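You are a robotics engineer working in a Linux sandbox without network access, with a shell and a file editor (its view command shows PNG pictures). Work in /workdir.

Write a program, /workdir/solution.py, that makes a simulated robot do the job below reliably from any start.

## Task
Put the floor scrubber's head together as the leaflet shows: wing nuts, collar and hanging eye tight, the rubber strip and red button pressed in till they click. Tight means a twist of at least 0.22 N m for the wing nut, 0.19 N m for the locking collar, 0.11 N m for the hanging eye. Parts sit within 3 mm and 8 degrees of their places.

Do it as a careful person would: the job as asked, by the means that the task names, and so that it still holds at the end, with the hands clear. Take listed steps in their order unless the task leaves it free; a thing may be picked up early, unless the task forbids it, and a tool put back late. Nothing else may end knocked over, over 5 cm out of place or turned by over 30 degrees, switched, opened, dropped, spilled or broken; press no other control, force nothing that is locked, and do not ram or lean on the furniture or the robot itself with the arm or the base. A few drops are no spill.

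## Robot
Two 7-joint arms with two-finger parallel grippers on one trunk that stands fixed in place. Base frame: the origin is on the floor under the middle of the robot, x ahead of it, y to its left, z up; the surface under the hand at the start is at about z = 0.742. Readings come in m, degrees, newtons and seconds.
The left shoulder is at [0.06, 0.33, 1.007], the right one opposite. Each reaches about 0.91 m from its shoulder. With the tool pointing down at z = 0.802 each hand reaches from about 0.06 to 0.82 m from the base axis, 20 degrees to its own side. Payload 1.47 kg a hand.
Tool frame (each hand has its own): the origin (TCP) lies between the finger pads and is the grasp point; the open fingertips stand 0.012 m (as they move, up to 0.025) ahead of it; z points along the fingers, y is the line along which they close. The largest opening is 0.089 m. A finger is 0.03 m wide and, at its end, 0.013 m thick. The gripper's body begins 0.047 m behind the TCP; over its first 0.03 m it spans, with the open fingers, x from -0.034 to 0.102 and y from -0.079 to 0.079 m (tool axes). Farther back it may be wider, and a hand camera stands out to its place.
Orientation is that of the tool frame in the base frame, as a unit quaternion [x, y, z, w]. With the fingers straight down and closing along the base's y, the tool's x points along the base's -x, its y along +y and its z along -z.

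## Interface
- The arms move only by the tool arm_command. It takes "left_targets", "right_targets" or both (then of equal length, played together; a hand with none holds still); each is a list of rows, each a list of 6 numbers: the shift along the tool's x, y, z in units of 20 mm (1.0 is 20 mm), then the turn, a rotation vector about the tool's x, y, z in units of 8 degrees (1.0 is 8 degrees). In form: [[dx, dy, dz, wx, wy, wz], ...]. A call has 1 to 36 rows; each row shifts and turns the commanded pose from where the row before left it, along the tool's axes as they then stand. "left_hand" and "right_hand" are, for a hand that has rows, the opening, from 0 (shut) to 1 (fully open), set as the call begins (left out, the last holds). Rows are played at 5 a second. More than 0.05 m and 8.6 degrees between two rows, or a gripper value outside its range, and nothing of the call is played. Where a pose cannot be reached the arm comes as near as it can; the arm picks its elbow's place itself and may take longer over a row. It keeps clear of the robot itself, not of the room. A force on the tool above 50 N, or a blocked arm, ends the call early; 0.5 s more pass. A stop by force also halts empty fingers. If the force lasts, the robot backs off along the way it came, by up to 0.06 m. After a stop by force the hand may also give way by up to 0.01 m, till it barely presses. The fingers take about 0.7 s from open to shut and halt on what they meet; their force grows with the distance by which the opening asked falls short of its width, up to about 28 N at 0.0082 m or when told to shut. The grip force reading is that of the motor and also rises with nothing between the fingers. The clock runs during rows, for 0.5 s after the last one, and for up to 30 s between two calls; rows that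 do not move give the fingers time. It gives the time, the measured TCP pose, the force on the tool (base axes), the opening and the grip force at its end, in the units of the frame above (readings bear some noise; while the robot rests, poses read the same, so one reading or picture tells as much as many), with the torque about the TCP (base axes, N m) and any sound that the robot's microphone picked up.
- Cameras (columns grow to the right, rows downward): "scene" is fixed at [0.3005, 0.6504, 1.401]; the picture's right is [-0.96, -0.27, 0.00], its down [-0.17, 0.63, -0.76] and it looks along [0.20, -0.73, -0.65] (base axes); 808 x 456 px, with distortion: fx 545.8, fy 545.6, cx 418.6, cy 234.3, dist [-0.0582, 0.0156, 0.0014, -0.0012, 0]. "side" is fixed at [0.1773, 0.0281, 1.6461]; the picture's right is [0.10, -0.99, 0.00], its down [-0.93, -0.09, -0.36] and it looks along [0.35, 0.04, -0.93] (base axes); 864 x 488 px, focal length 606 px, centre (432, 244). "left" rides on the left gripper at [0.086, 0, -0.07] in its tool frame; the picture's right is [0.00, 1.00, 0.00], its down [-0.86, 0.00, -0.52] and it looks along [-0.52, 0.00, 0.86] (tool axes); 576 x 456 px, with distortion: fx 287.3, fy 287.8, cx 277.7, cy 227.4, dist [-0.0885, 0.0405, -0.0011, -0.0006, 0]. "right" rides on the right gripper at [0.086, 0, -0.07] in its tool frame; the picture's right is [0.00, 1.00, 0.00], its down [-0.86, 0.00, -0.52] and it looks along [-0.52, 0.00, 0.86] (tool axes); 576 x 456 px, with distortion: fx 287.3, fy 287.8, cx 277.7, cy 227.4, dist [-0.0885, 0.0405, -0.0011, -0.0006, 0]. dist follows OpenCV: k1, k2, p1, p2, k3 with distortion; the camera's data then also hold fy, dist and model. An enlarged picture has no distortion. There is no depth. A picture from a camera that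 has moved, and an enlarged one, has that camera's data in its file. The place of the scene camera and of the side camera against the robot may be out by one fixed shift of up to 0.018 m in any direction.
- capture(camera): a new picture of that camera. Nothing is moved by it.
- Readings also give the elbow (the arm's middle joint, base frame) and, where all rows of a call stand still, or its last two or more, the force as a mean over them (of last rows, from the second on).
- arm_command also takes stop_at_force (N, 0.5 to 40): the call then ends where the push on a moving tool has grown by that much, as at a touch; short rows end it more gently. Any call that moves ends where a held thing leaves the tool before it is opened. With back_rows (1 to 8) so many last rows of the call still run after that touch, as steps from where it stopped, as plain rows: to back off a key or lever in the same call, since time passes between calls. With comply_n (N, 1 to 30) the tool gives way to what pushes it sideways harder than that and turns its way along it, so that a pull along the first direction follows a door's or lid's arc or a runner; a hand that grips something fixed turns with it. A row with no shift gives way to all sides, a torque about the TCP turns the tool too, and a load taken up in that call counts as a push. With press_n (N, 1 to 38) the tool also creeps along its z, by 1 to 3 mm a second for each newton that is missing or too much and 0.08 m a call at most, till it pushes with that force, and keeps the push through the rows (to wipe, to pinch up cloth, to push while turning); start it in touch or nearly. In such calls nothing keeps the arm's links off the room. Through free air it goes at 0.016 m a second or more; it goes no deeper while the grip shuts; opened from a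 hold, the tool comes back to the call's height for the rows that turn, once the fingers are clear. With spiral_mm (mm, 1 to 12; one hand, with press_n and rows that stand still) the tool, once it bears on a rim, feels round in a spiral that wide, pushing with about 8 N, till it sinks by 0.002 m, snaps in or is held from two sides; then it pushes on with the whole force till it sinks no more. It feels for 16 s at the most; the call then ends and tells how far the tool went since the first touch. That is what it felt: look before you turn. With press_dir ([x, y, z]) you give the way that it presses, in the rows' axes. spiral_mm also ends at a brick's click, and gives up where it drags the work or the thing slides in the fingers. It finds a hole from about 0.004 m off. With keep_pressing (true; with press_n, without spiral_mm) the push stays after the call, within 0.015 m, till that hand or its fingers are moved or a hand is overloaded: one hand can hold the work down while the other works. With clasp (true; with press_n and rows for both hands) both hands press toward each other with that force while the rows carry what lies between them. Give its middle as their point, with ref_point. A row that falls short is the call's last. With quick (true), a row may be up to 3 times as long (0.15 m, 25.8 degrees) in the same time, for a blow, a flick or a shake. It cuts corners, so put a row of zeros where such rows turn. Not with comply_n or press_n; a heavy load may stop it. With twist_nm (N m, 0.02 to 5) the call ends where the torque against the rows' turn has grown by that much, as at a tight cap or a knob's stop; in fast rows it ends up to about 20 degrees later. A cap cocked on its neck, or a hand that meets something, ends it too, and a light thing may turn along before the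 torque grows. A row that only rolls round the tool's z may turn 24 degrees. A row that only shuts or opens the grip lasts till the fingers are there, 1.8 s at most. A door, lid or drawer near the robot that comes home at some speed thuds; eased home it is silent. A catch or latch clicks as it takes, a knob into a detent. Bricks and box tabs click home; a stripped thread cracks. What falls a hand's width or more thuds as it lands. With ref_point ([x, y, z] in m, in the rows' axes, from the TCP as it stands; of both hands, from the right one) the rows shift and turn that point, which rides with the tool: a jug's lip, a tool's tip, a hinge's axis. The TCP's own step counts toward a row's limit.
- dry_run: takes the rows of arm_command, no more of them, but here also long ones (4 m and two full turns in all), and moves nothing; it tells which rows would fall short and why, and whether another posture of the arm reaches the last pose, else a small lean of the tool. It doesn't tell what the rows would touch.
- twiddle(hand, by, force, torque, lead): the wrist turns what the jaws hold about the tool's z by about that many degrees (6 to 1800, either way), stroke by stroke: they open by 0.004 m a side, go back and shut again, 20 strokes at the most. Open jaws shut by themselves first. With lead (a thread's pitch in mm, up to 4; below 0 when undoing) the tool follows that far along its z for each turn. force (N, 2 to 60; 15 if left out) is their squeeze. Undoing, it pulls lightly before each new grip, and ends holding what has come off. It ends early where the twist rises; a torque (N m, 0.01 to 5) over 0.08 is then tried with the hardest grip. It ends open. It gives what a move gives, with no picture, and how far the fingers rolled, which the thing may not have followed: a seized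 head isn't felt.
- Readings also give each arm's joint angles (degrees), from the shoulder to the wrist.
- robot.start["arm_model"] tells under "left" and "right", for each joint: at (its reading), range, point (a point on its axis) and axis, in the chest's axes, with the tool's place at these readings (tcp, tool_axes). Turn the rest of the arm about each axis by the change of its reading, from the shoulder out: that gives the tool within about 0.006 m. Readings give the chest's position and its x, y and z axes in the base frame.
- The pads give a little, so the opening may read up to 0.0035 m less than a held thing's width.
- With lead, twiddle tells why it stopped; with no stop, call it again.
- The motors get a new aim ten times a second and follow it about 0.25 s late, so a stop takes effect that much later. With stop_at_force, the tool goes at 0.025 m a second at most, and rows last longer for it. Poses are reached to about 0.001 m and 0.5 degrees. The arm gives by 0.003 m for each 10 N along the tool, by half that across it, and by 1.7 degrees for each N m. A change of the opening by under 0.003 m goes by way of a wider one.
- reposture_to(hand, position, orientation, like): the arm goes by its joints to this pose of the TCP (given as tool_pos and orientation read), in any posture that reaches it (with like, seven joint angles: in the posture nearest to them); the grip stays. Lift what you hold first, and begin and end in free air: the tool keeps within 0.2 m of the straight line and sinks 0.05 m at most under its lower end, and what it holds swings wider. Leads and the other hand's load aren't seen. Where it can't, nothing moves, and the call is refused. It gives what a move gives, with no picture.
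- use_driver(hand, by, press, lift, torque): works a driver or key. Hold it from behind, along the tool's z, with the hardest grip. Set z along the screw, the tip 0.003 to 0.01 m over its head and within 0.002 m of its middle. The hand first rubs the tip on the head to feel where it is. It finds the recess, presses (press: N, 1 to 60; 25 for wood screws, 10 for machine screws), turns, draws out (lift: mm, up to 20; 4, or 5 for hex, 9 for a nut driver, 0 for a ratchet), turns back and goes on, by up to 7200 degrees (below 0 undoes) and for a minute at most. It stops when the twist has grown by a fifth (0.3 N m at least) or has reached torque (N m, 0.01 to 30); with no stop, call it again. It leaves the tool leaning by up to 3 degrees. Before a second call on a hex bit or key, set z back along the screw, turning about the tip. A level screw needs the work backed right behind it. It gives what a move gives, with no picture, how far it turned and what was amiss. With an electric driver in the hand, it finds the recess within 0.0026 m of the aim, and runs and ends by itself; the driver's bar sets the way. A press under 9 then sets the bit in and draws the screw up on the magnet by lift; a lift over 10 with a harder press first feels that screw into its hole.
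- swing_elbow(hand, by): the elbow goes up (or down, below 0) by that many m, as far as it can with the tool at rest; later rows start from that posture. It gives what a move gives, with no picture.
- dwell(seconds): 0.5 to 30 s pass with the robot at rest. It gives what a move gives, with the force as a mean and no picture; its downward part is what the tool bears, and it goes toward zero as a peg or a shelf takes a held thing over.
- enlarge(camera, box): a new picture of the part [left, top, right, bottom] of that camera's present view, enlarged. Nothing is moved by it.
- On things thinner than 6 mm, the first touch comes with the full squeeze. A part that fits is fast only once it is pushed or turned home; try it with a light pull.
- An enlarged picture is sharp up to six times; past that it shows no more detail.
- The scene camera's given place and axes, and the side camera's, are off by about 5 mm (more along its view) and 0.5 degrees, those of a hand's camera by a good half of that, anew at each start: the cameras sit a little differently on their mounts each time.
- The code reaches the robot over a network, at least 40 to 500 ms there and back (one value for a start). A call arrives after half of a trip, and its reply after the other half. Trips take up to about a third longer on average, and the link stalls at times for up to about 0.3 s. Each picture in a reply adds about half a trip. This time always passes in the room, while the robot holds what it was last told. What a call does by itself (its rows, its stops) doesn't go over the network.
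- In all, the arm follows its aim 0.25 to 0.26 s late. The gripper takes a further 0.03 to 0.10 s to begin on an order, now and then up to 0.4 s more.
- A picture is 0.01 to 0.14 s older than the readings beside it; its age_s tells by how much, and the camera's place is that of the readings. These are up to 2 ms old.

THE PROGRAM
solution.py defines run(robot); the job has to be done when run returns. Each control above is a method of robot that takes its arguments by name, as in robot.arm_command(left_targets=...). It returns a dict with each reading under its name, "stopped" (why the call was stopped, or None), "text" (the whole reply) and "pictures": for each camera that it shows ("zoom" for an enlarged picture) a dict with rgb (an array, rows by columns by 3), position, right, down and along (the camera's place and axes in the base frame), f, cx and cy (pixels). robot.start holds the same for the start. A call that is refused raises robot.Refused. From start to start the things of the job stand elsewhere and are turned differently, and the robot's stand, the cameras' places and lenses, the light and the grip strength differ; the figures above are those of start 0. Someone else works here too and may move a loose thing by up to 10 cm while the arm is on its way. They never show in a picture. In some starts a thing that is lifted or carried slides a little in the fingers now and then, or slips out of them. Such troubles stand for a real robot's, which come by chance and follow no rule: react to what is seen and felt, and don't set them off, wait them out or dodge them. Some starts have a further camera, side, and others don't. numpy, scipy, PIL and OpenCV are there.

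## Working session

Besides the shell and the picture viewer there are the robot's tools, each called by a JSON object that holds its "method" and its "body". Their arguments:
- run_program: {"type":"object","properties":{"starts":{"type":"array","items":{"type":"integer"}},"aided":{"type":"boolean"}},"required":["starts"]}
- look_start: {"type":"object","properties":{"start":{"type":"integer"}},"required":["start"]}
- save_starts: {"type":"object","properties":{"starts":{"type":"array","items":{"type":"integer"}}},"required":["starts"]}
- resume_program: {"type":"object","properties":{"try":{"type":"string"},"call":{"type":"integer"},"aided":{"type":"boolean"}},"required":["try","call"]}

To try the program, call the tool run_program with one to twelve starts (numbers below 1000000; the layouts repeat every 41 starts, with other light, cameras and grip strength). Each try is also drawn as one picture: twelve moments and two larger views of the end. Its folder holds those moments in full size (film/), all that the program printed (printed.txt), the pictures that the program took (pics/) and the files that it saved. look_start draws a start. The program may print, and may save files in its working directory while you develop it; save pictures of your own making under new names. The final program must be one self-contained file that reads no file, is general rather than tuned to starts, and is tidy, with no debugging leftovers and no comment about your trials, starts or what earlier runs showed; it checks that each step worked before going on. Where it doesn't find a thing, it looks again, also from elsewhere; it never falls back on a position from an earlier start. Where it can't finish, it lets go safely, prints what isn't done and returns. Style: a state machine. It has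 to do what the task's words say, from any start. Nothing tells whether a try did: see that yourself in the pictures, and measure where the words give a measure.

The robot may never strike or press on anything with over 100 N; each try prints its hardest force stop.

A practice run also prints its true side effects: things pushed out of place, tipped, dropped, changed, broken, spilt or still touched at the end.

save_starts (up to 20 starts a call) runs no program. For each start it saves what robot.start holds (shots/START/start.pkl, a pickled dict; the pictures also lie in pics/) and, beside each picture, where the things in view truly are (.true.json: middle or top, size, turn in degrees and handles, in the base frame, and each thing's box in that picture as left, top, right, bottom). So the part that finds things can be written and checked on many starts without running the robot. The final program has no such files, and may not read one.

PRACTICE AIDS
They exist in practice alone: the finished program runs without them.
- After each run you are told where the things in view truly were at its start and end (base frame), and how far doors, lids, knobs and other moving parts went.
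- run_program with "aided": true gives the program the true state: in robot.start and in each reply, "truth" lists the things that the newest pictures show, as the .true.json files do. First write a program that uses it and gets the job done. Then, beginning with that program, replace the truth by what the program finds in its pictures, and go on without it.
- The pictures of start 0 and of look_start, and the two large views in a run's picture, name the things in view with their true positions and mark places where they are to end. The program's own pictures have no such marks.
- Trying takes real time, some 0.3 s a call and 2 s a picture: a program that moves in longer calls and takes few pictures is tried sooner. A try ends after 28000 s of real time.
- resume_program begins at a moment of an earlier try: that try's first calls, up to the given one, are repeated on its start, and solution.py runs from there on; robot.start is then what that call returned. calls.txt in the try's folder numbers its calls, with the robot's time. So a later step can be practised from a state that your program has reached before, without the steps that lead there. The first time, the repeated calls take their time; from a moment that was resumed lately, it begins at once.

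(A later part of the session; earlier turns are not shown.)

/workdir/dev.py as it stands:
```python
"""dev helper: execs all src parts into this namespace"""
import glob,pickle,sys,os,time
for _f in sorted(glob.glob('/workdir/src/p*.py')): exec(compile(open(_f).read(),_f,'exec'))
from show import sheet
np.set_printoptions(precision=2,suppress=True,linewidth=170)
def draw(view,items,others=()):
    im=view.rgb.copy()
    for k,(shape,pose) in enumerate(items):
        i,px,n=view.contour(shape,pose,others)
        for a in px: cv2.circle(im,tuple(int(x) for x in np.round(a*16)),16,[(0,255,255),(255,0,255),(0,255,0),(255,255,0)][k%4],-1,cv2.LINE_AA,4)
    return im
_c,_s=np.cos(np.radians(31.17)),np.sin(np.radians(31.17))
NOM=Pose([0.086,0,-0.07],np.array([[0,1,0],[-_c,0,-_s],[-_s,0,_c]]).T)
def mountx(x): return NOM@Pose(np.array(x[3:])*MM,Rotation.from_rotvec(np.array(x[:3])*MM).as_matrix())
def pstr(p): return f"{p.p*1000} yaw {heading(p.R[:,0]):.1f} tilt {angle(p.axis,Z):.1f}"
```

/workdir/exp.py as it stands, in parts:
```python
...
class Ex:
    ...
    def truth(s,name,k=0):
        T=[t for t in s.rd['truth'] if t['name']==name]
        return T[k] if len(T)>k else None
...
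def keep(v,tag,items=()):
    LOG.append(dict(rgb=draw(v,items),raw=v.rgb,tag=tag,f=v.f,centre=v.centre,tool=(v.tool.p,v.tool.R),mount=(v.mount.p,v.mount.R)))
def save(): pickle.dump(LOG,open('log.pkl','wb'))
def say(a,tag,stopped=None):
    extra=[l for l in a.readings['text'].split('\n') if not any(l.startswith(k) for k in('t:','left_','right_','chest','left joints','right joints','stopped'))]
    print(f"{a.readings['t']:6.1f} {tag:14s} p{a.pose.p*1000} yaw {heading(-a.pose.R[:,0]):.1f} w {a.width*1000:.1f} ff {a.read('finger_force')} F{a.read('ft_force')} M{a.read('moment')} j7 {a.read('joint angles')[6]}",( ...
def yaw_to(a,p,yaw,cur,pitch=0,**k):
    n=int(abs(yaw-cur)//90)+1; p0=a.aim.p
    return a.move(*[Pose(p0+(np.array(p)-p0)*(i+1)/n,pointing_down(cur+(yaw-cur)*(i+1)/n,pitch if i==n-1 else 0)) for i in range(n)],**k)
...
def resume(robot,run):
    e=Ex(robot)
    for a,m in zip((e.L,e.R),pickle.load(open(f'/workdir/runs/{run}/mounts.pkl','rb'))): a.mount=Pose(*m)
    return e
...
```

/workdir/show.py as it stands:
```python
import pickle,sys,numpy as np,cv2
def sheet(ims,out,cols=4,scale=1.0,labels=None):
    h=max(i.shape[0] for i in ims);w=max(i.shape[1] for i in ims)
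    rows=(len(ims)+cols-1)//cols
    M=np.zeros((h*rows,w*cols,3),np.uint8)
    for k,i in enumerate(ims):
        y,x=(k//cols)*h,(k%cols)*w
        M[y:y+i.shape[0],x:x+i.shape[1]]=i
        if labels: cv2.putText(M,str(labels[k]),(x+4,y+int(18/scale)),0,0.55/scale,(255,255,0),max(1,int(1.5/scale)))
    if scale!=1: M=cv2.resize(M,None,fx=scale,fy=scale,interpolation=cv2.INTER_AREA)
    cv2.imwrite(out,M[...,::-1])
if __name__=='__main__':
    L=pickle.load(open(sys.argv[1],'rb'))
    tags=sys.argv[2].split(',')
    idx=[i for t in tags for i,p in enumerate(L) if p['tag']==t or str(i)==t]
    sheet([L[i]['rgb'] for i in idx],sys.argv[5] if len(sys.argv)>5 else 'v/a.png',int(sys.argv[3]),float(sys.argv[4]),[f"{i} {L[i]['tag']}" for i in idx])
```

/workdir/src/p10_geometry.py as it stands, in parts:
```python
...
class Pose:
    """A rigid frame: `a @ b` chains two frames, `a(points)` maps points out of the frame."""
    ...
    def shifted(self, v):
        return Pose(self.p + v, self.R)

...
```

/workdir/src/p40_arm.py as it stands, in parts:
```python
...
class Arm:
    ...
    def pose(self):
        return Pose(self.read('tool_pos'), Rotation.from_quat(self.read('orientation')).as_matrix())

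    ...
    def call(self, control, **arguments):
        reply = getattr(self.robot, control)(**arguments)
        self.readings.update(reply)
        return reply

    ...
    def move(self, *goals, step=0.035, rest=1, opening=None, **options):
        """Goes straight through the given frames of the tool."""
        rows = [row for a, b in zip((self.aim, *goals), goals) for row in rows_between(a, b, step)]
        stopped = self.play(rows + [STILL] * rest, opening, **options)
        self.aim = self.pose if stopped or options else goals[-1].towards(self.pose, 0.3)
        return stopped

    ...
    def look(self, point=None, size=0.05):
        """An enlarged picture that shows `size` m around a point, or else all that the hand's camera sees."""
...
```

{"method": "resume_program", "body": {"try": "runs/008_start26", "call": 45, "aided": true}}

```text
start 26: the program ran to its end; ended at 107 s after 30 calls; force stops 0; side effects: none; picture: runs/010_start26/film.png
truly, at the start (base frame, m): scrubber block middle [0.599, 0.09, 0.78], turned -85.0 degrees; socket plate middle [0.512, 0.186, 0.766], turned -86.0 degrees; collet middle [0.482, 0.069, 0.755], turned 120.0 degrees; wing nut middle [0.601, 0.258, 0.754], turned -29.0 degrees; wing nut middle [0.617, -0.105, 0.754], turned 119.0 degrees; locking collar middle [0.537, 0.309, 0.755], turned -179.0 degrees; rubber strip middle [0.66, 0.14, 0.76], turned -90.0 degrees; colour button middle [0.627, -0.151, 0.753], turned -52.0 degrees; hanging eye middle [0.491, -0.129, 0.763], turned 24.0 degrees; rail post middle [0.415, -0.238, 0.827], turned -90.0 degrees; rail post middle [0.415, -0.298, 0.827], turned -90.0 degrees; short peg middle [0.325, -0.238, 0.782], turned -90.0 degrees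; short peg middle [0.325, -0.295, 0.782], turned -90.0 degrees; short peg middle [0.26, -0.238, 0.782], turned -90.0 degrees; new washer middle [0.525, 0.38, 0.757], turned -90.0 degrees; short peg middle [0.26, -0.295, 0.782], turned -90.0 degrees
truly, at the end (base frame, m): scrubber block middle [0.596, 0.094, 0.78], turned -85.0 degrees; socket plate middle [0.589, 0.093, 0.818], turned -85.0 degrees; collet middle [0.482, 0.069, 0.755], turned 120.0 degrees; wing nut middle [0.584, 0.153, 0.816], turned -85.0 degrees; wing nut middle [0.617, -0.105, 0.754], turned 119.0 degrees; locking collar middle [0.537, 0.309, 0.755], turned -179.0 degrees; rubber strip middle [0.66, 0.14, 0.76], turned -90.0 degrees; colour button middle [0.627, -0.151, 0.753], turned -52.0 degrees; hanging eye middle [0.491, -0.129, 0.763], turned 24.0 degrees; floor scrubber leaflet middle [0.786, 0.055, 0.873], turned -90.0 degrees; rail post middle [0.415, -0.298, 0.827], turned -90.0 degrees; rail post middle [0.415, -0.238, 0.827], turned -90.0 degrees; short peg middle [0.325, -0.295, 0.782], turned -90.0 degrees; short peg middle [0.325, -0.238, 0.782], turned -90.0 degrees; short peg middle [0.26, -0.295, 0.782], turned -90.0 degrees; short peg middle [0.26, -0.238, 0.782], turned -90.0 degrees
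77.1 above          p[586.9 148.8 849.7] yaw -40.2 w 33.8 ff 23.1 F[-0.2  0.  -0.6] M[-0.02 -0.03  0.02] j7 131.6  
      err [-1.02 -0.49  2.42]
  79.3 lower          p[587.3 149.2 839.3] yaw -40.2 w 34.4 ff 22.3 F[-1.1 -0.3  0.1] M[ 0.02 -0.1   0.01] j7 131.1 stopped in row 8 (left hand): the force on the tool changed by as much as was asked; the commanded pose now li 
      err [-0.54 -0.05 -7.98]
      seen [-0.33  0.55 -7.99] [586.68 149.82 808.41] yaw -130.3 tilt 0.6
  93.6 spiral         p[583.5 152.8 831.8] yaw -40.6 w 34.0 ff 22.5 F[ 0.8  0.4 -0.1] M[-0.03  0.02 -0.02] j7 130.3 stopped in row 3 (left hand): it sank and bears again, or is held from two sides; the commanded pose is now th ['the left tool went since the first touch: [-0.0035, 0.0036, -0.0072]']
      err [ -4.43   3.32 -15.48]
      seen [ -0.08  -0.37 -17.97] [586.93 148.9  798.43] yaw -119.8 tilt 2.4
  96.2 roll           p[583.5 152.7 831.5] yaw -85.5 w 34.0 ff 22.9 F[-1.2  1.3  4. ] M[0.06 0.05 0.04] j7 89.8  
      err [ -4.16   3.68 -15.78]
  97.4 roll           p[583.2 152.8 831.3] yaw -130.8 w 34.0 ff 22.9 F[-1.5  0.4  4.7] M[0.02 0.04 0.02] j7 49.5  
      err [ -3.87   4.25 -15.98]
  98.6 roll           p[583.2 152.9 831.2] yaw -175.5 w 34.0 ff 22.7 F[-2.2 -0.8  4.3] M[0.1  0.07 0.01] j7 9.1  
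      err [ -3.26   3.95 -16.08]
  99.8 roll           p[583.5 153.1 831. ] yaw 139.3 w 34.0 ff 23.2 F[-3.1  1.6  4.3] M[ 0.02  0.03 -0.02] j7 -32.0  
      err [ -2.76   3.57 -16.28]
 101.1 roll           p[583.7 153.2 831. ] yaw 94.5 w 34.0 ff 23.1 F[-0.1  1.6  3.3] M[-0.03  0.06  0.05] j7 -73.3  
      err [ -2.81   3.06 -16.27]
 102.3 roll           p[583.9 153.  830.8] yaw 49.4 w 34.0 ff 22.7 F[0.8 1.1 3.3] M[0.01 0.1  0.02] j7 -114.6  
      err [ -3.14   2.76 -16.48]
 103.5 roll           p[584.  152.7 830.6] yaw 4.5 w 34.0 ff 22.6 F[0.1 0.7 3.7] M[-0.01  0.05  0.01] j7 -156.0  
      err [ -3.61   2.73 -16.68]
      seen [ -1.79   2.28 -11.87] [585.22 151.55 804.53] yaw -92.8 tilt 25.6
      seen [  4.58   3.68 -25.51] [591.59 152.95 790.89] yaw -76.3 tilt 18.0
{'name': 'wing nut', 'centre': [0.584, 0.153, 0.816], 'size': [0.034, 0.014, 0.02], 'yaw': -85.0, 'tilt': 0, 'foot_top_z': [0.806, 0.826]} {'name': 'wing nut', 'centre': [0.617, -0.105, 0.754], 'size': [0.034, 0.014, 0.02], 'yaw': 119.0, 'tilt': 0, 'foot_top_z': [0.744, 0.764]} {'name': 'scrubber block', 'centre': [0.596, 0.094, 0.78], 'size': [0.27, 0.058, 0.072], 'yaw': -85.0, 'tilt': 0, 'foot_top_z': [0.744, 0.816]}
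```

```bash
cd /workdir; head -6 runs/010_start26/printed.txt | cut -c1-330; python3 show.py runs/010_start26/log.pkl nut,held,touch,spiral,rolled,open 3 0.8
```

```text
[600.76 258.49 744.  ] yaw -29.4 tilt 0.0
  62.4 down           p[601.3 258.4 774.3] yaw 60.7 w 41.8 ff 0.1 F[-0.3  0.6  0.2] M[ 0.03 -0.03  0.01] j7 -122.9  
  63.9 grip           p[601.5 258.5 774.4] yaw 60.7 w 33.8 ff 22.8 F[ 0.5 -0.4 -0.3] M[-0.02 -0.04  0.01] j7 -123.0  
  67.0 up             p[601.  258.1 874.3] yaw 60.7 w 33.8 ff 23.1 F[ 0.4 -0.1 -0.6] M[-0.03  0.    0.  ] j7 -118.8  
inhand [ 0.32  0.6  30.4 ] yaw -89.9 tilt 179.9 [ 0.65 -0.53 30.88] yaw -90.9 tilt 177.6 0.6586494801484309 [598.9   90.05 796.4 ] yaw -85.3 tilt 0.0
  77.1 above          p[586.9 148.8 849.7] yaw -40.2 w 33.8 ff 23.1 F[-0.2  0.  -0.6] M[-0.02 -0.03  0.02] j7 131.6  
```

View /workdir/v/a.png

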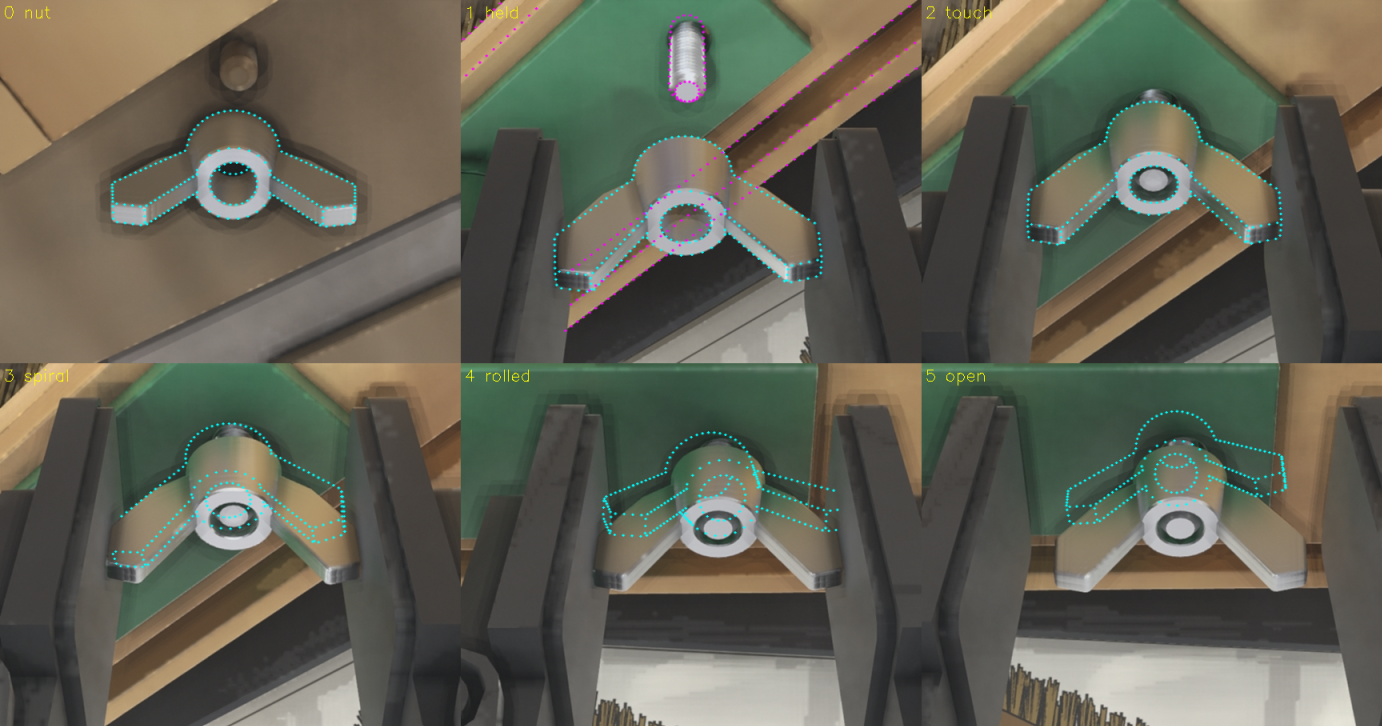

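```bash
cd /workdir; tail -3 runs/010_start26/calls.txt; cat > solution.py <<'E'
import sys; sys.path.insert(0,'/workdir')
from exp import *
def run(robot):
    e=resume(robot,'008_start26'); L,R=e.L,e.R
    top=np.array([0.584,0.153,0.816])
    def shot(t):
        v=L.look(top,0.05); keep(v,t); print('     ',e.truth('wing nut'),e.truth('scrubber block'))
    L.move(Pose([0.5842,0.1532,0.836],L.pose.R)); L.move(L.aim.shifted([0,0,0.03])); yaw_to(L,L.aim.p,185,5); L.move(L.aim.shifted([0,0,-0.03]))
    for k in range(5):
        r=L.call('twiddle',hand='left',by=360,lead=2,torque=0.28); say(L,'twiddle',r['stopped']); shot('t')
    save()
E
```

```text
73 105.9 s arm_command
74 107.0 s dwell
75 107.2 s enlarge
```

{"method": "resume_program", "body": {"try": "runs/010_start26", "call": 75, "aided": true}}

```text
start 26: the program ran to its end; ended at 250 s after 14 calls; force stops 0; side effects: none; picture: runs/011_start26/film.png
truly, at the start (base frame, m): scrubber block middle [0.599, 0.09, 0.78], turned -85.0 degrees; socket plate middle [0.512, 0.186, 0.766], turned -86.0 degrees; collet middle [0.482, 0.069, 0.755], turned 120.0 degrees; wing nut middle [0.601, 0.258, 0.754], turned -29.0 degrees; wing nut middle [0.617, -0.105, 0.754], turned 119.0 degrees; locking collar middle [0.537, 0.309, 0.755], turned -179.0 degrees; rubber strip middle [0.66, 0.14, 0.76], turned -90.0 degrees; colour button middle [0.627, -0.151, 0.753], turned -52.0 degrees; hanging eye middle [0.491, -0.129, 0.763], turned 24.0 degrees; rail post middle [0.415, -0.238, 0.827], turned -90.0 degrees; rail post middle [0.415, -0.298, 0.827], turned -90.0 degrees; short peg middle [0.325, -0.238, 0.782], turned -90.0 degrees; short peg middle [0.325, -0.295, 0.782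], turned -90.0 degrees; short peg middle [0.26, -0.238, 0.782], turned -90.0 degrees; new washer middle [0.525, 0.38, 0.757], turned -90.0 degrees; short peg middle [0.26, -0.295, 0.782], turned -90.0 degrees
truly, at the end (base frame, m): scrubber block middle [0.592, 0.096, 0.78], turned -87.0 degrees; socket plate middle [0.585, 0.097, 0.818], turned -88.0 degrees; collet middle [0.482, 0.069, 0.755], turned 120.0 degrees; wing nut middle [0.582, 0.156, 0.811], turned -83.0 degrees; wing nut middle [0.617, -0.105, 0.754], turned 119.0 degrees; locking collar middle [0.537, 0.309, 0.755], turned -179.0 degrees; rubber strip middle [0.66, 0.14, 0.76], turned -90.0 degrees; colour button middle [0.627, -0.151, 0.753], turned -52.0 degrees; hanging eye middle [0.491, -0.129, 0.763], turned 24.0 degrees; floor scrubber leaflet middle [0.786, 0.055, 0.873], turned -90.0 degrees; rail post middle [0.415, -0.298, 0.827], turned -90.0 degrees; rail post middle [0.415, -0.238, 0.827], turned -90.0 degrees; short peg middle [0.325, -0.295, 0.782], turned -90.0 degrees; short peg middle [0.325, -0.238, 0.782], turned -90.0 degrees; short peg middle [0.26, -0.295, 0.782], turned -90.0 degrees; short peg middle [0.26, -0.238, 0.782], turned -90.0 degrees
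 140.1 twiddle        p[584.6 153.6 833.6] yaw 4.9 w 50.3 ff 0.0 F[ 0.2  0.  -0.2] M[ 0.01  0.02 -0.01] j7 -146.5  ['fingers rolled: 360.0', 'strokes: 3']
      {'name': 'wing nut', 'centre': [0.586, 0.154, 0.815], 'size': [0.034, 0.014, 0.02], 'yaw': -86.0, 'tilt': 0, 'foot_top_z': [0.805, 0.825]} {'name': 'scrubber block', 'centre': [0.596, 0.095, 0.78], 'size': [0.27, 0.058, 0.072], 'yaw': -87.0, 'tilt': 0, 'foot_top_z': [0.744, 0.816]}
 167.8 twiddle        p[584.1 154.1 832.6] yaw 4.9 w 50.3 ff 0.0 F[ 0.9  0.2 -0.2] M[ 0.02  0.02 -0.01] j7 -144.5  ['fingers rolled: 360.0', 'strokes: 3']
      {'name': 'wing nut', 'centre': [0.585, 0.155, 0.814], 'size': [0.034, 0.014, 0.02], 'yaw': -86.0, 'tilt': 0, 'foot_top_z': [0.804, 0.824]} {'name': 'scrubber block', 'centre': [0.595, 0.095, 0.78], 'size': [0.27, 0.058, 0.072], 'yaw': -87.0, 'tilt': 0, 'foot_top_z': [0.744, 0.816]}
 195.3 twiddle        p[583.7 154.1 832.2] yaw 5.2 w 50.3 ff 0.1 F[-0.5  0.1  0.5] M[ 0.05  0.   -0.02] j7 -143.0  ['fingers rolled: 360.0', 'strokes: 3']
      {'name': 'wing nut', 'centre': [0.584, 0.155, 0.813], 'size': [0.034, 0.014, 0.02], 'yaw': -85.0, 'tilt': 0, 'foot_top_z': [0.803, 0.823]} {'name': 'scrubber block', 'centre': [0.594, 0.095, 0.78], 'size': [0.27, 0.058, 0.072], 'yaw': -88.0, 'tilt': 0, 'foot_top_z': [0.744, 0.816]}
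 222.7 twiddle        p[583.2 154.6 831.9] yaw 5.2 w 50.3 ff 0.0 F[ 0.4 -0.6  1.1] M[-0.01 -0.02 -0.01] j7 -142.2  ['fingers rolled: 360.0', 'strokes: 3']
      {'name': 'wing nut', 'centre': [0.583, 0.155, 0.812], 'size': [0.034, 0.014, 0.02], 'yaw': -84.0, 'tilt': 0, 'foot_top_z': [0.802, 0.822]} {'name': 'scrubber block', 'centre': [0.593, 0.095, 0.78], 'size': [0.27, 0.058, 0.072], 'yaw': -87.0, 'tilt': 0, 'foot_top_z': [0.744, 0.816]}
 250.2 twiddle        p[582.6 155.6 832. ] yaw 5.2 w 50.3 ff 0.0 F[ 0.9 -0.5  0.2] M[-0.03  0.04 -0.02] j7 -141.9  ['fingers rolled: 360.0', 'strokes: 3']
      {'name': 'wing nut', 'centre': [0.582, 0.156, 0.811], 'size': [0.034, 0.014, 0.02], 'yaw': -83.0, 'tilt': 0, 'foot_top_z': [0.801, 0.821]} {'name': 'scrubber block', 'centre': [0.592, 0.096, 0.78], 'size': [0.27, 0.058, 0.072], 'yaw': -87.0, 'tilt': 0, 'foot_top_z': [0.744, 0.816]}
```

```bash
cd /workdir; tail -2 runs/011_start26/calls.txt; ls -la --time-style=full-iso runs/011_start26 | head; cat > solution.py <<'E'
import sys; sys.path.insert(0,'/workdir')
from exp import *
def run(robot):
    e=resume(robot,'008_start26'); L,R=e.L,e.R
    top=np.array([0.582,0.156,0.816])
    def shot(t):
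        v=L.look(top,0.05); keep(v,t); print('     ',[(t['centre'],t['yaw']) for t in (e.truth('wing nut'),e.truth('scrubber block'))])
    for k in range(2):
        t=time.time(); r=L.call('twiddle',hand='left',by=360,lead=1,torque=0.28); say(L,'twiddle',r['stopped']); print(r['stopped'],time.time()-t); shot('t')
    save()
E
```

```text
88 250.2 s twiddle
89 250.3 s enlarge
total 9156
drwxr-xr-x  4 agent agent    4096 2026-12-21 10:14:07.443344783 +0000 .
drwxr-xr-x 11 agent agent    4096 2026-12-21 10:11:39.675339499 +0000 ..
-rw-r--r--  1 agent agent    1725 1970-01-01 00:00:00.000000000 +0000 calls.txt
drwxr-xr-x  2 agent agent    4096 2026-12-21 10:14:07.419344783 +0000 film
-rw-r--r--  1 agent agent 1499062 1970-01-01 00:00:00.000000000 +0000 film.png
-rw-r--r--  1 agent agent 7847185 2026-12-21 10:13:52.599344253 +0000 log.pkl
drwxr-xr-x  2 agent agent    4096 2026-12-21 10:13:52.089596273 +0000 pics
-rw-r--r--  1 agent agent    2220 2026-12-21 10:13:52.127344236 +0000 printed.txt
-rw-r--r--  1 agent agent     565 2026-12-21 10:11:39.680377558 +0000 solution.py
```

{"method": "resume_program", "body": {"try": "runs/011_start26", "call": 89, "aided": true}}

```text
start 26: the program ran to its end; ended at 316 s after 4 calls; force stops 0; side effects: scrub collet on the floor; picture: runs/012_start26/film.png
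truly, at the start (base frame, m): scrubber block middle [0.599, 0.09, 0.78], turned -85.0 degrees; socket plate middle [0.512, 0.186, 0.766], turned -86.0 degrees; collet middle [0.482, 0.069, 0.755], turned 120.0 degrees; wing nut middle [0.601, 0.258, 0.754], turned -29.0 degrees; wing nut middle [0.617, -0.105, 0.754], turned 119.0 degrees; locking collar middle [0.537, 0.309, 0.755], turned -179.0 degrees; rubber strip middle [0.66, 0.14, 0.76], turned -90.0 degrees; colour button middle [0.627, -0.151, 0.753], turned -52.0 degrees; hanging eye middle [0.491, -0.129, 0.763], turned 24.0 degrees; rail post middle [0.415, -0.238, 0.827], turned -90.0 degrees; rail post middle [0.415, -0.298, 0.827], turned -90.0 degrees; short peg middle [0.325, -0.238, 0.782], turned -90.0 degrees; short peg middle [0.325, -0.295, 0.782], turned -90.0 degrees; short peg middle [0.26, -0.238, 0.782], turned -90.0 degrees; new washer middle [0.525, 0.38, 0.757], turned -90.0 degrees; short peg middle [0.26, -0.295, 0.782], turned -90.0 degrees
truly, at the end (base frame, m): scrubber block middle [0.54, 0.104, 0.78], turned -128.0 degrees; socket plate middle [0.534, 0.109, 0.818], turned -128.0 degrees; collet middle [-0.056, 0.713, 0.01], turned 8.0 degrees; wing nut middle [0.571, 0.156, 0.811], turned 147.0 degrees; wing nut middle [0.617, -0.105, 0.754], turned 119.0 degrees; locking collar middle [0.537, 0.309, 0.755], turned -179.0 degrees; rubber strip middle [0.66, 0.14, 0.76], turned -90.0 degrees; colour button middle [0.627, -0.151, 0.753], turned -52.0 degrees; hanging eye middle [0.491, -0.129, 0.763], turned 24.0 degrees; floor scrubber leaflet middle [0.786, 0.055, 0.873], turned -90.0 degrees; rail post middle [0.415, -0.298, 0.827], turned -90.0 degrees; rail post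 middle [0.415, -0.238, 0.827], turned -90.0 degrees; short peg middle [0.325, -0.295, 0.782], turned -90.0 degrees; short peg middle [0.325, -0.238, 0.782], turned -90.0 degrees; short peg middle [0.26, -0.295, 0.782], turned -90.0 degrees; short peg middle [0.26, -0.238, 0.782], turned -90.0 degrees
 277.3 twiddle        p[578.3 153.4 829.6] yaw 73.3 w 12.2 ff 23.3 F[-1.1  0.   0.7] M[-0.02 -0.02 -0.02] j7 -78.7 the grip shut on nothing ['fingers rolled: 121.0', 'strokes: 2']
the grip shut on nothing 17.727725505828857
      [([0.578, 0.153, 0.811], -121.0), ([0.587, 0.093, 0.78], -88.0)]
 316.0 twiddle        p[574.5 152.8 833. ] yaw 132.4 w 39.6 ff 0.1 F[ 0.2 -0.7  0.1] M[0.02 0.02 0.04] j7 -23.8 the twist at the wrist rose to the torque asked for ['heard: thud', 'fingers rolled: 128.0', 'strokes: 5']
the twist at the wrist rose to the torque asked for 29.55526566505432
      [([0.571, 0.156, 0.811], 147.0), ([0.54, 0.104, 0.78], -128.0)]
```

```bash
cd /workdir; ls; cat src/p10_geometry.py; cat src/p20_shapes.py
```

```text
__pycache__
cal0.py
dev.py
exp.py
lib.py
mont.py
pics
rect.py
runs
shapefit.py
shots
show.py
solution.py
src
start0
t.py
tab.py
v
import itertools

import cv2
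import numpy as np
from scipy.optimize import least_squares
from scipy.spatial.transform import Rotation

MM = 1e-3
X, Y, Z = np.eye(3)


# ---------------------------------------------------------------- geometry

def unit(v):
    v = np.asarray(v, float)
    return v / (np.linalg.norm(v, axis=-1, keepdims=True) + 1e-12)


def turn(axis, degrees):
    return Rotation.from_rotvec(unit(axis) * np.radians(degrees)).as_matrix()


def heading(v):
    return float(np.degrees(np.arctan2(v[1], v[0])))


def angle(a, b):
    return float(np.degrees(np.arccos(np.clip(unit(a) @ unit(b), -1, 1))))


def wrap(degrees, period=360.0):
    return (degrees + period / 2) % period - period / 2


def swing(a, b):
    """The shortest rotation that takes direction a to direction b."""
    axis = np.cross(a, b)
    return turn(axis if np.linalg.norm(axis) > 1e-9 else np.cross(a, [0.6, 0.8, 0.1]), angle(a, b))


class Pose:
    """A rigid frame: `a @ b` chains two frames, `a(points)` maps points out of the frame."""

    def __init__(self, p=(0, 0, 0), R=None):
        self.p = np.array(p, float)
        self.R = np.eye(3) if R is None else np.array(R, float)

    def __matmul__(self, other):
        return Pose(self(other.p), self.R @ other.R)

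    def __call__(self, points):
        return np.asarray(points, float) @ self.R.T + self.p

    @property
    def inv(self):
        return Pose(-self.R.T @ self.p, self.R.T)

    @property
    def axis(self):
        return self.R[:, 2]

    def shifted(self, v):
        return Pose(self.p + v, self.R)

    def turned(self, R, about=None):
        about = self.p if about is None else about
        return Pose(about + R @ (self.p - about), R @ self.R)

    def nudged(self, step):
        """Shifted by step[:3] and turned by the rotation vector step[3:], both in the outer axes."""
        return Pose(self.p + step[:3], Rotation.from_rotvec(step[3:]).as_matrix() @ self.R)

    def gap(self, other):
        """Distance in m and angle in degrees to another frame."""
        return (float(np.linalg.norm(other.p - self.p)),
                float(np.degrees(Rotation.from_matrix(self.R.T @ other.R).magnitude())))

    def towards(self, other, share):
        spin = Rotation.from_matrix(other.R @ self.R.T).as_rotvec()
        return self.nudged(share * np.r_[other.p - self.p, spin])


# ---------------------------------------------------------------- shapes of the parts (mm)

def lathe(profile, sides=32):
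    """Faces of a solid of revolution about z; its (radius, height) profile runs anticlockwise."""
    rim = [(np.cos(a), np.sin(a)) for a in np.linspace(0, 2 * np.pi, sides + 1)]
    faces = []
    for (r0, z0), (r1, z1) in zip(profile, profile[1:] + profile[:1]):
        for (c0, s0), (c1, s1) in zip(rim, rim[1:]) if r0 or r1 else []:
            face = [(r0 * c0, r0 * s0, z0), (r0 * c1, r0 * s1, z0), (r1 * c1, r1 * s1, z1), (r1 * c0, r1 * s0, z1)]
            faces.append(np.array(face[1:] if not r0 else face[:3] if not r1 else face))
    return faces


def prism(outline, z0, z1):
    """Faces of a convex, anticlockwise outline drawn out from z0 to z1."""
    sides = [[(*a, z0), (*b, z0), (*b, z1), (*a, z1)] for a, b in zip(outline, outline[1:] + outline[:1])]
    return [np.array(f, float) for f in sides + [[(*a, z1) for a in outline], [(*a, z0) for a in outline[::-1]]]]


def rectangle(x0, x1, y0, y1):
    return [(x0, y0), (x1, y0), (x1, y1), (x0, y1)]


def circle(x, y, r, sides=24):
    return [(x + r * np.cos(a), y + r * np.sin(a)) for a in np.arange(sides) * 2 * np.pi / sides]


def placed(faces, p=(0, 0, 0), R=None):
    return [Pose(p, R)(f) for f in faces]


class Shape:
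    """Points along the edges of a solid, from which its outline in any view is picked.

    `openings` are (outline, height) pairs: the rims of holes in a face that looks up.
    """

    def __init__(self, faces, spacing, openings=()):
        edges, triangles = {}, []
        for f in faces:
            normal = unit(np.cross(f[1] - f[0], f[2] - f[0]))
            triangles += [f[[0, i, i + 1]] for i in range(1, len(f) - 1)]
            for a, b in zip(f, np.roll(f, -1, 0)):
                key = frozenset((tuple(a.round(4) + 0), tuple(b.round(4) + 0)))
                edges.setdefault(key, [a, b, spacing]).append(normal)
        lines = [(*e, e[3] @ e[4] < 0.82) for e in edges.values() if len(e) == 5 and e[3] @ e[4] < 0.9999]
        for outline, z in openings:
            ring = np.array([(*a, z) for a in outline])
            lines += [(a, b, spacing, Z, Z, True) for a, b in zip(ring, np.roll(ring, -1, 0))]
        rows = []
        for a, b, step, n1, n2, sharp in lines:
            count = max(1, round(np.linalg.norm(b - a) / step))
            rows += [np.r_[(a + (b - a) * (i + 0.5) / count) * MM, unit(b - a), n1, n2, sharp] for i in range(count)]
        rows = np.array(rows)
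        self.points, self.tangents, self.n1, self.n2 = np.split(rows[:, :12], 4, axis=1)
        self.sharp = rows[:, 12] > 0
        self.triangles = np.array(triangles) * MM
        self.centre = (self.points.min(0) + self.points.max(0)) / 2
        self.radius = float(np.linalg.norm(self.points - self.centre, axis=1).max())

    def hides(self, eye, points):
        """Which of the points the solid hides from the eye, all in its own frame."""
        a, b, c = (self.triangles[:, i] - eye for i in range(3))
        normal = np.cross(b - a, c - a)
        depth = np.einsum('ij,ij->i', normal, a)
        front = depth < 0
        a, b, c, normal, depth = a[front], b[front], c[front], normal[front], depth[front]
        rays = points - eye
        rays = (rays - 0.3 * MM * unit(rays)).T
        hit = normal @ rays < depth[:, None]
        for u, v in ((a, b), (b, c), (c, a)):
            hit &= np.cross(u, v) @ rays <= 0
        return hit.any(0)

    def outline(self, eye):
        """Indices of the edge points that show from the eye."""
        sight = eye - self.points
        f1, f2 = np.einsum('ij,ij->i', self.n1, sight) > 0, np.einsum('ij,ij->i', self.n2, sight) > 0
        index = np.flatnonzero((f1 != f2) | (self.sharp & f1))
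        return index[~self.hides(eye, self.points[index])]


ON_EDGE = turn(X, 90)
STUDS = [(-60, -7), (60, -7)]
EYE_HOLE, BUTTON_HOLE, SLOT_Y = (-118, -7), (118, -7), 21
STUD = lathe([(0, 0), (2.95, 0), (2.95, 18.7), (2, 20.1), (0, 20.1)], 16)
WING = placed(prism([(6, 1), (16.8, 12.7), (16.3, 18.8), (12, 19.8), (4.3, 8.6)], -1.4, 1.4), R=ON_EDGE)

BLOCK = Shape(prism(rectangle(-135, 135, -28.9, 28.9), -22.5, 0) + [f for s in STUDS for f in placed(STUD, (*s, 0))],
              2.0, [(circle(*EYE_HOLE, 2.95), 0), (circle(*BUTTON_HOLE, 5.37), 0),
                    (rectangle(-100.3, 100.3, SLOT_Y - 3.33, SLOT_Y + 3.33), 0)])
PLATE = Shape(prism(rectangle(-73.9, 73.9, -16.9, 16.9), 0, 4.9)
              + lathe([(15, 4.9), (15, 42.9), (13.9, 44), (12.4, 44), (12.4, 4.9)]),
              2.0, [(circle(x, 0, 3.7), 4.9) for x in (-60, 60)])
NUT = Shape(lathe([(3.35, 0), (6.9, 0), (5.6, 9.9), (3.35, 9.9)], 24) + WING + placed(WING, R=turn(Z, 180)), 1.0)
COLLET = Shape(lathe([(9.5, 0), (11.55, 0), (11.55, 12), (15.1, 12), (13.2, 21), (9.5, 21)]), 1.5)
COLLAR = Shape(lathe([(16, 0), (20, 0), (20, 20.5), (18.5, 22), (11.5, 22), (11.5, 18.5), (16, 18.5)]), 1.5)
EYE = Shape(lathe([(0, 0), (2.2, 0), (2.2, 8.5), (6, 8.5), (6, 10.7), (0, 10.7)], 16)
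            + placed(lathe(circle(10.55, 0, 2.25, 16)), (0, 0, 23.5), ON_EDGE), 1.5)
BUTTON = Shape(lathe([(0, 0), (5, 0), (5, 8), (9, 8), (9, 16.4), (8.55, 17.5), (7.5, 18.1), (0, 18.1)]), 1.5)
STRIP = Shape(placed(prism([(-2.9, 0), (2.9, 0), (2.9, 24.6), (1.15, 32), (-1.15, 32), (-2.9, 24.6)], -100, 100),
                     R=turn(Z, 90) @ ON_EDGE), 2.5)

# One finger: its frame lies in the middle of the pad's front edge, z along the tool and y away from the other pad.
FINGER = Shape(prism(rectangle(-15.6, 15.6, -0.2, 7.8), -40, 0.6) + prism(rectangle(-10, 10, 7, 14.5), -45, -7)
               + prism(rectangle(-16, 16, 0, 32), -75, -35), 10.0)


def fingertip(width):
    """How far the fingertips stand ahead of the tool's point at this opening."""
    return np.sqrt(0.055 ** 2 - (width / 2 - 0.009) ** 2) - 0.030


def fingers(width):
    """The frames of the two fingers on the tool."""
    return [Pose((0, side * width / 2, fingertip(width)), turn(Z, 90 - 90 * side)) for side in (1, -1)]
```

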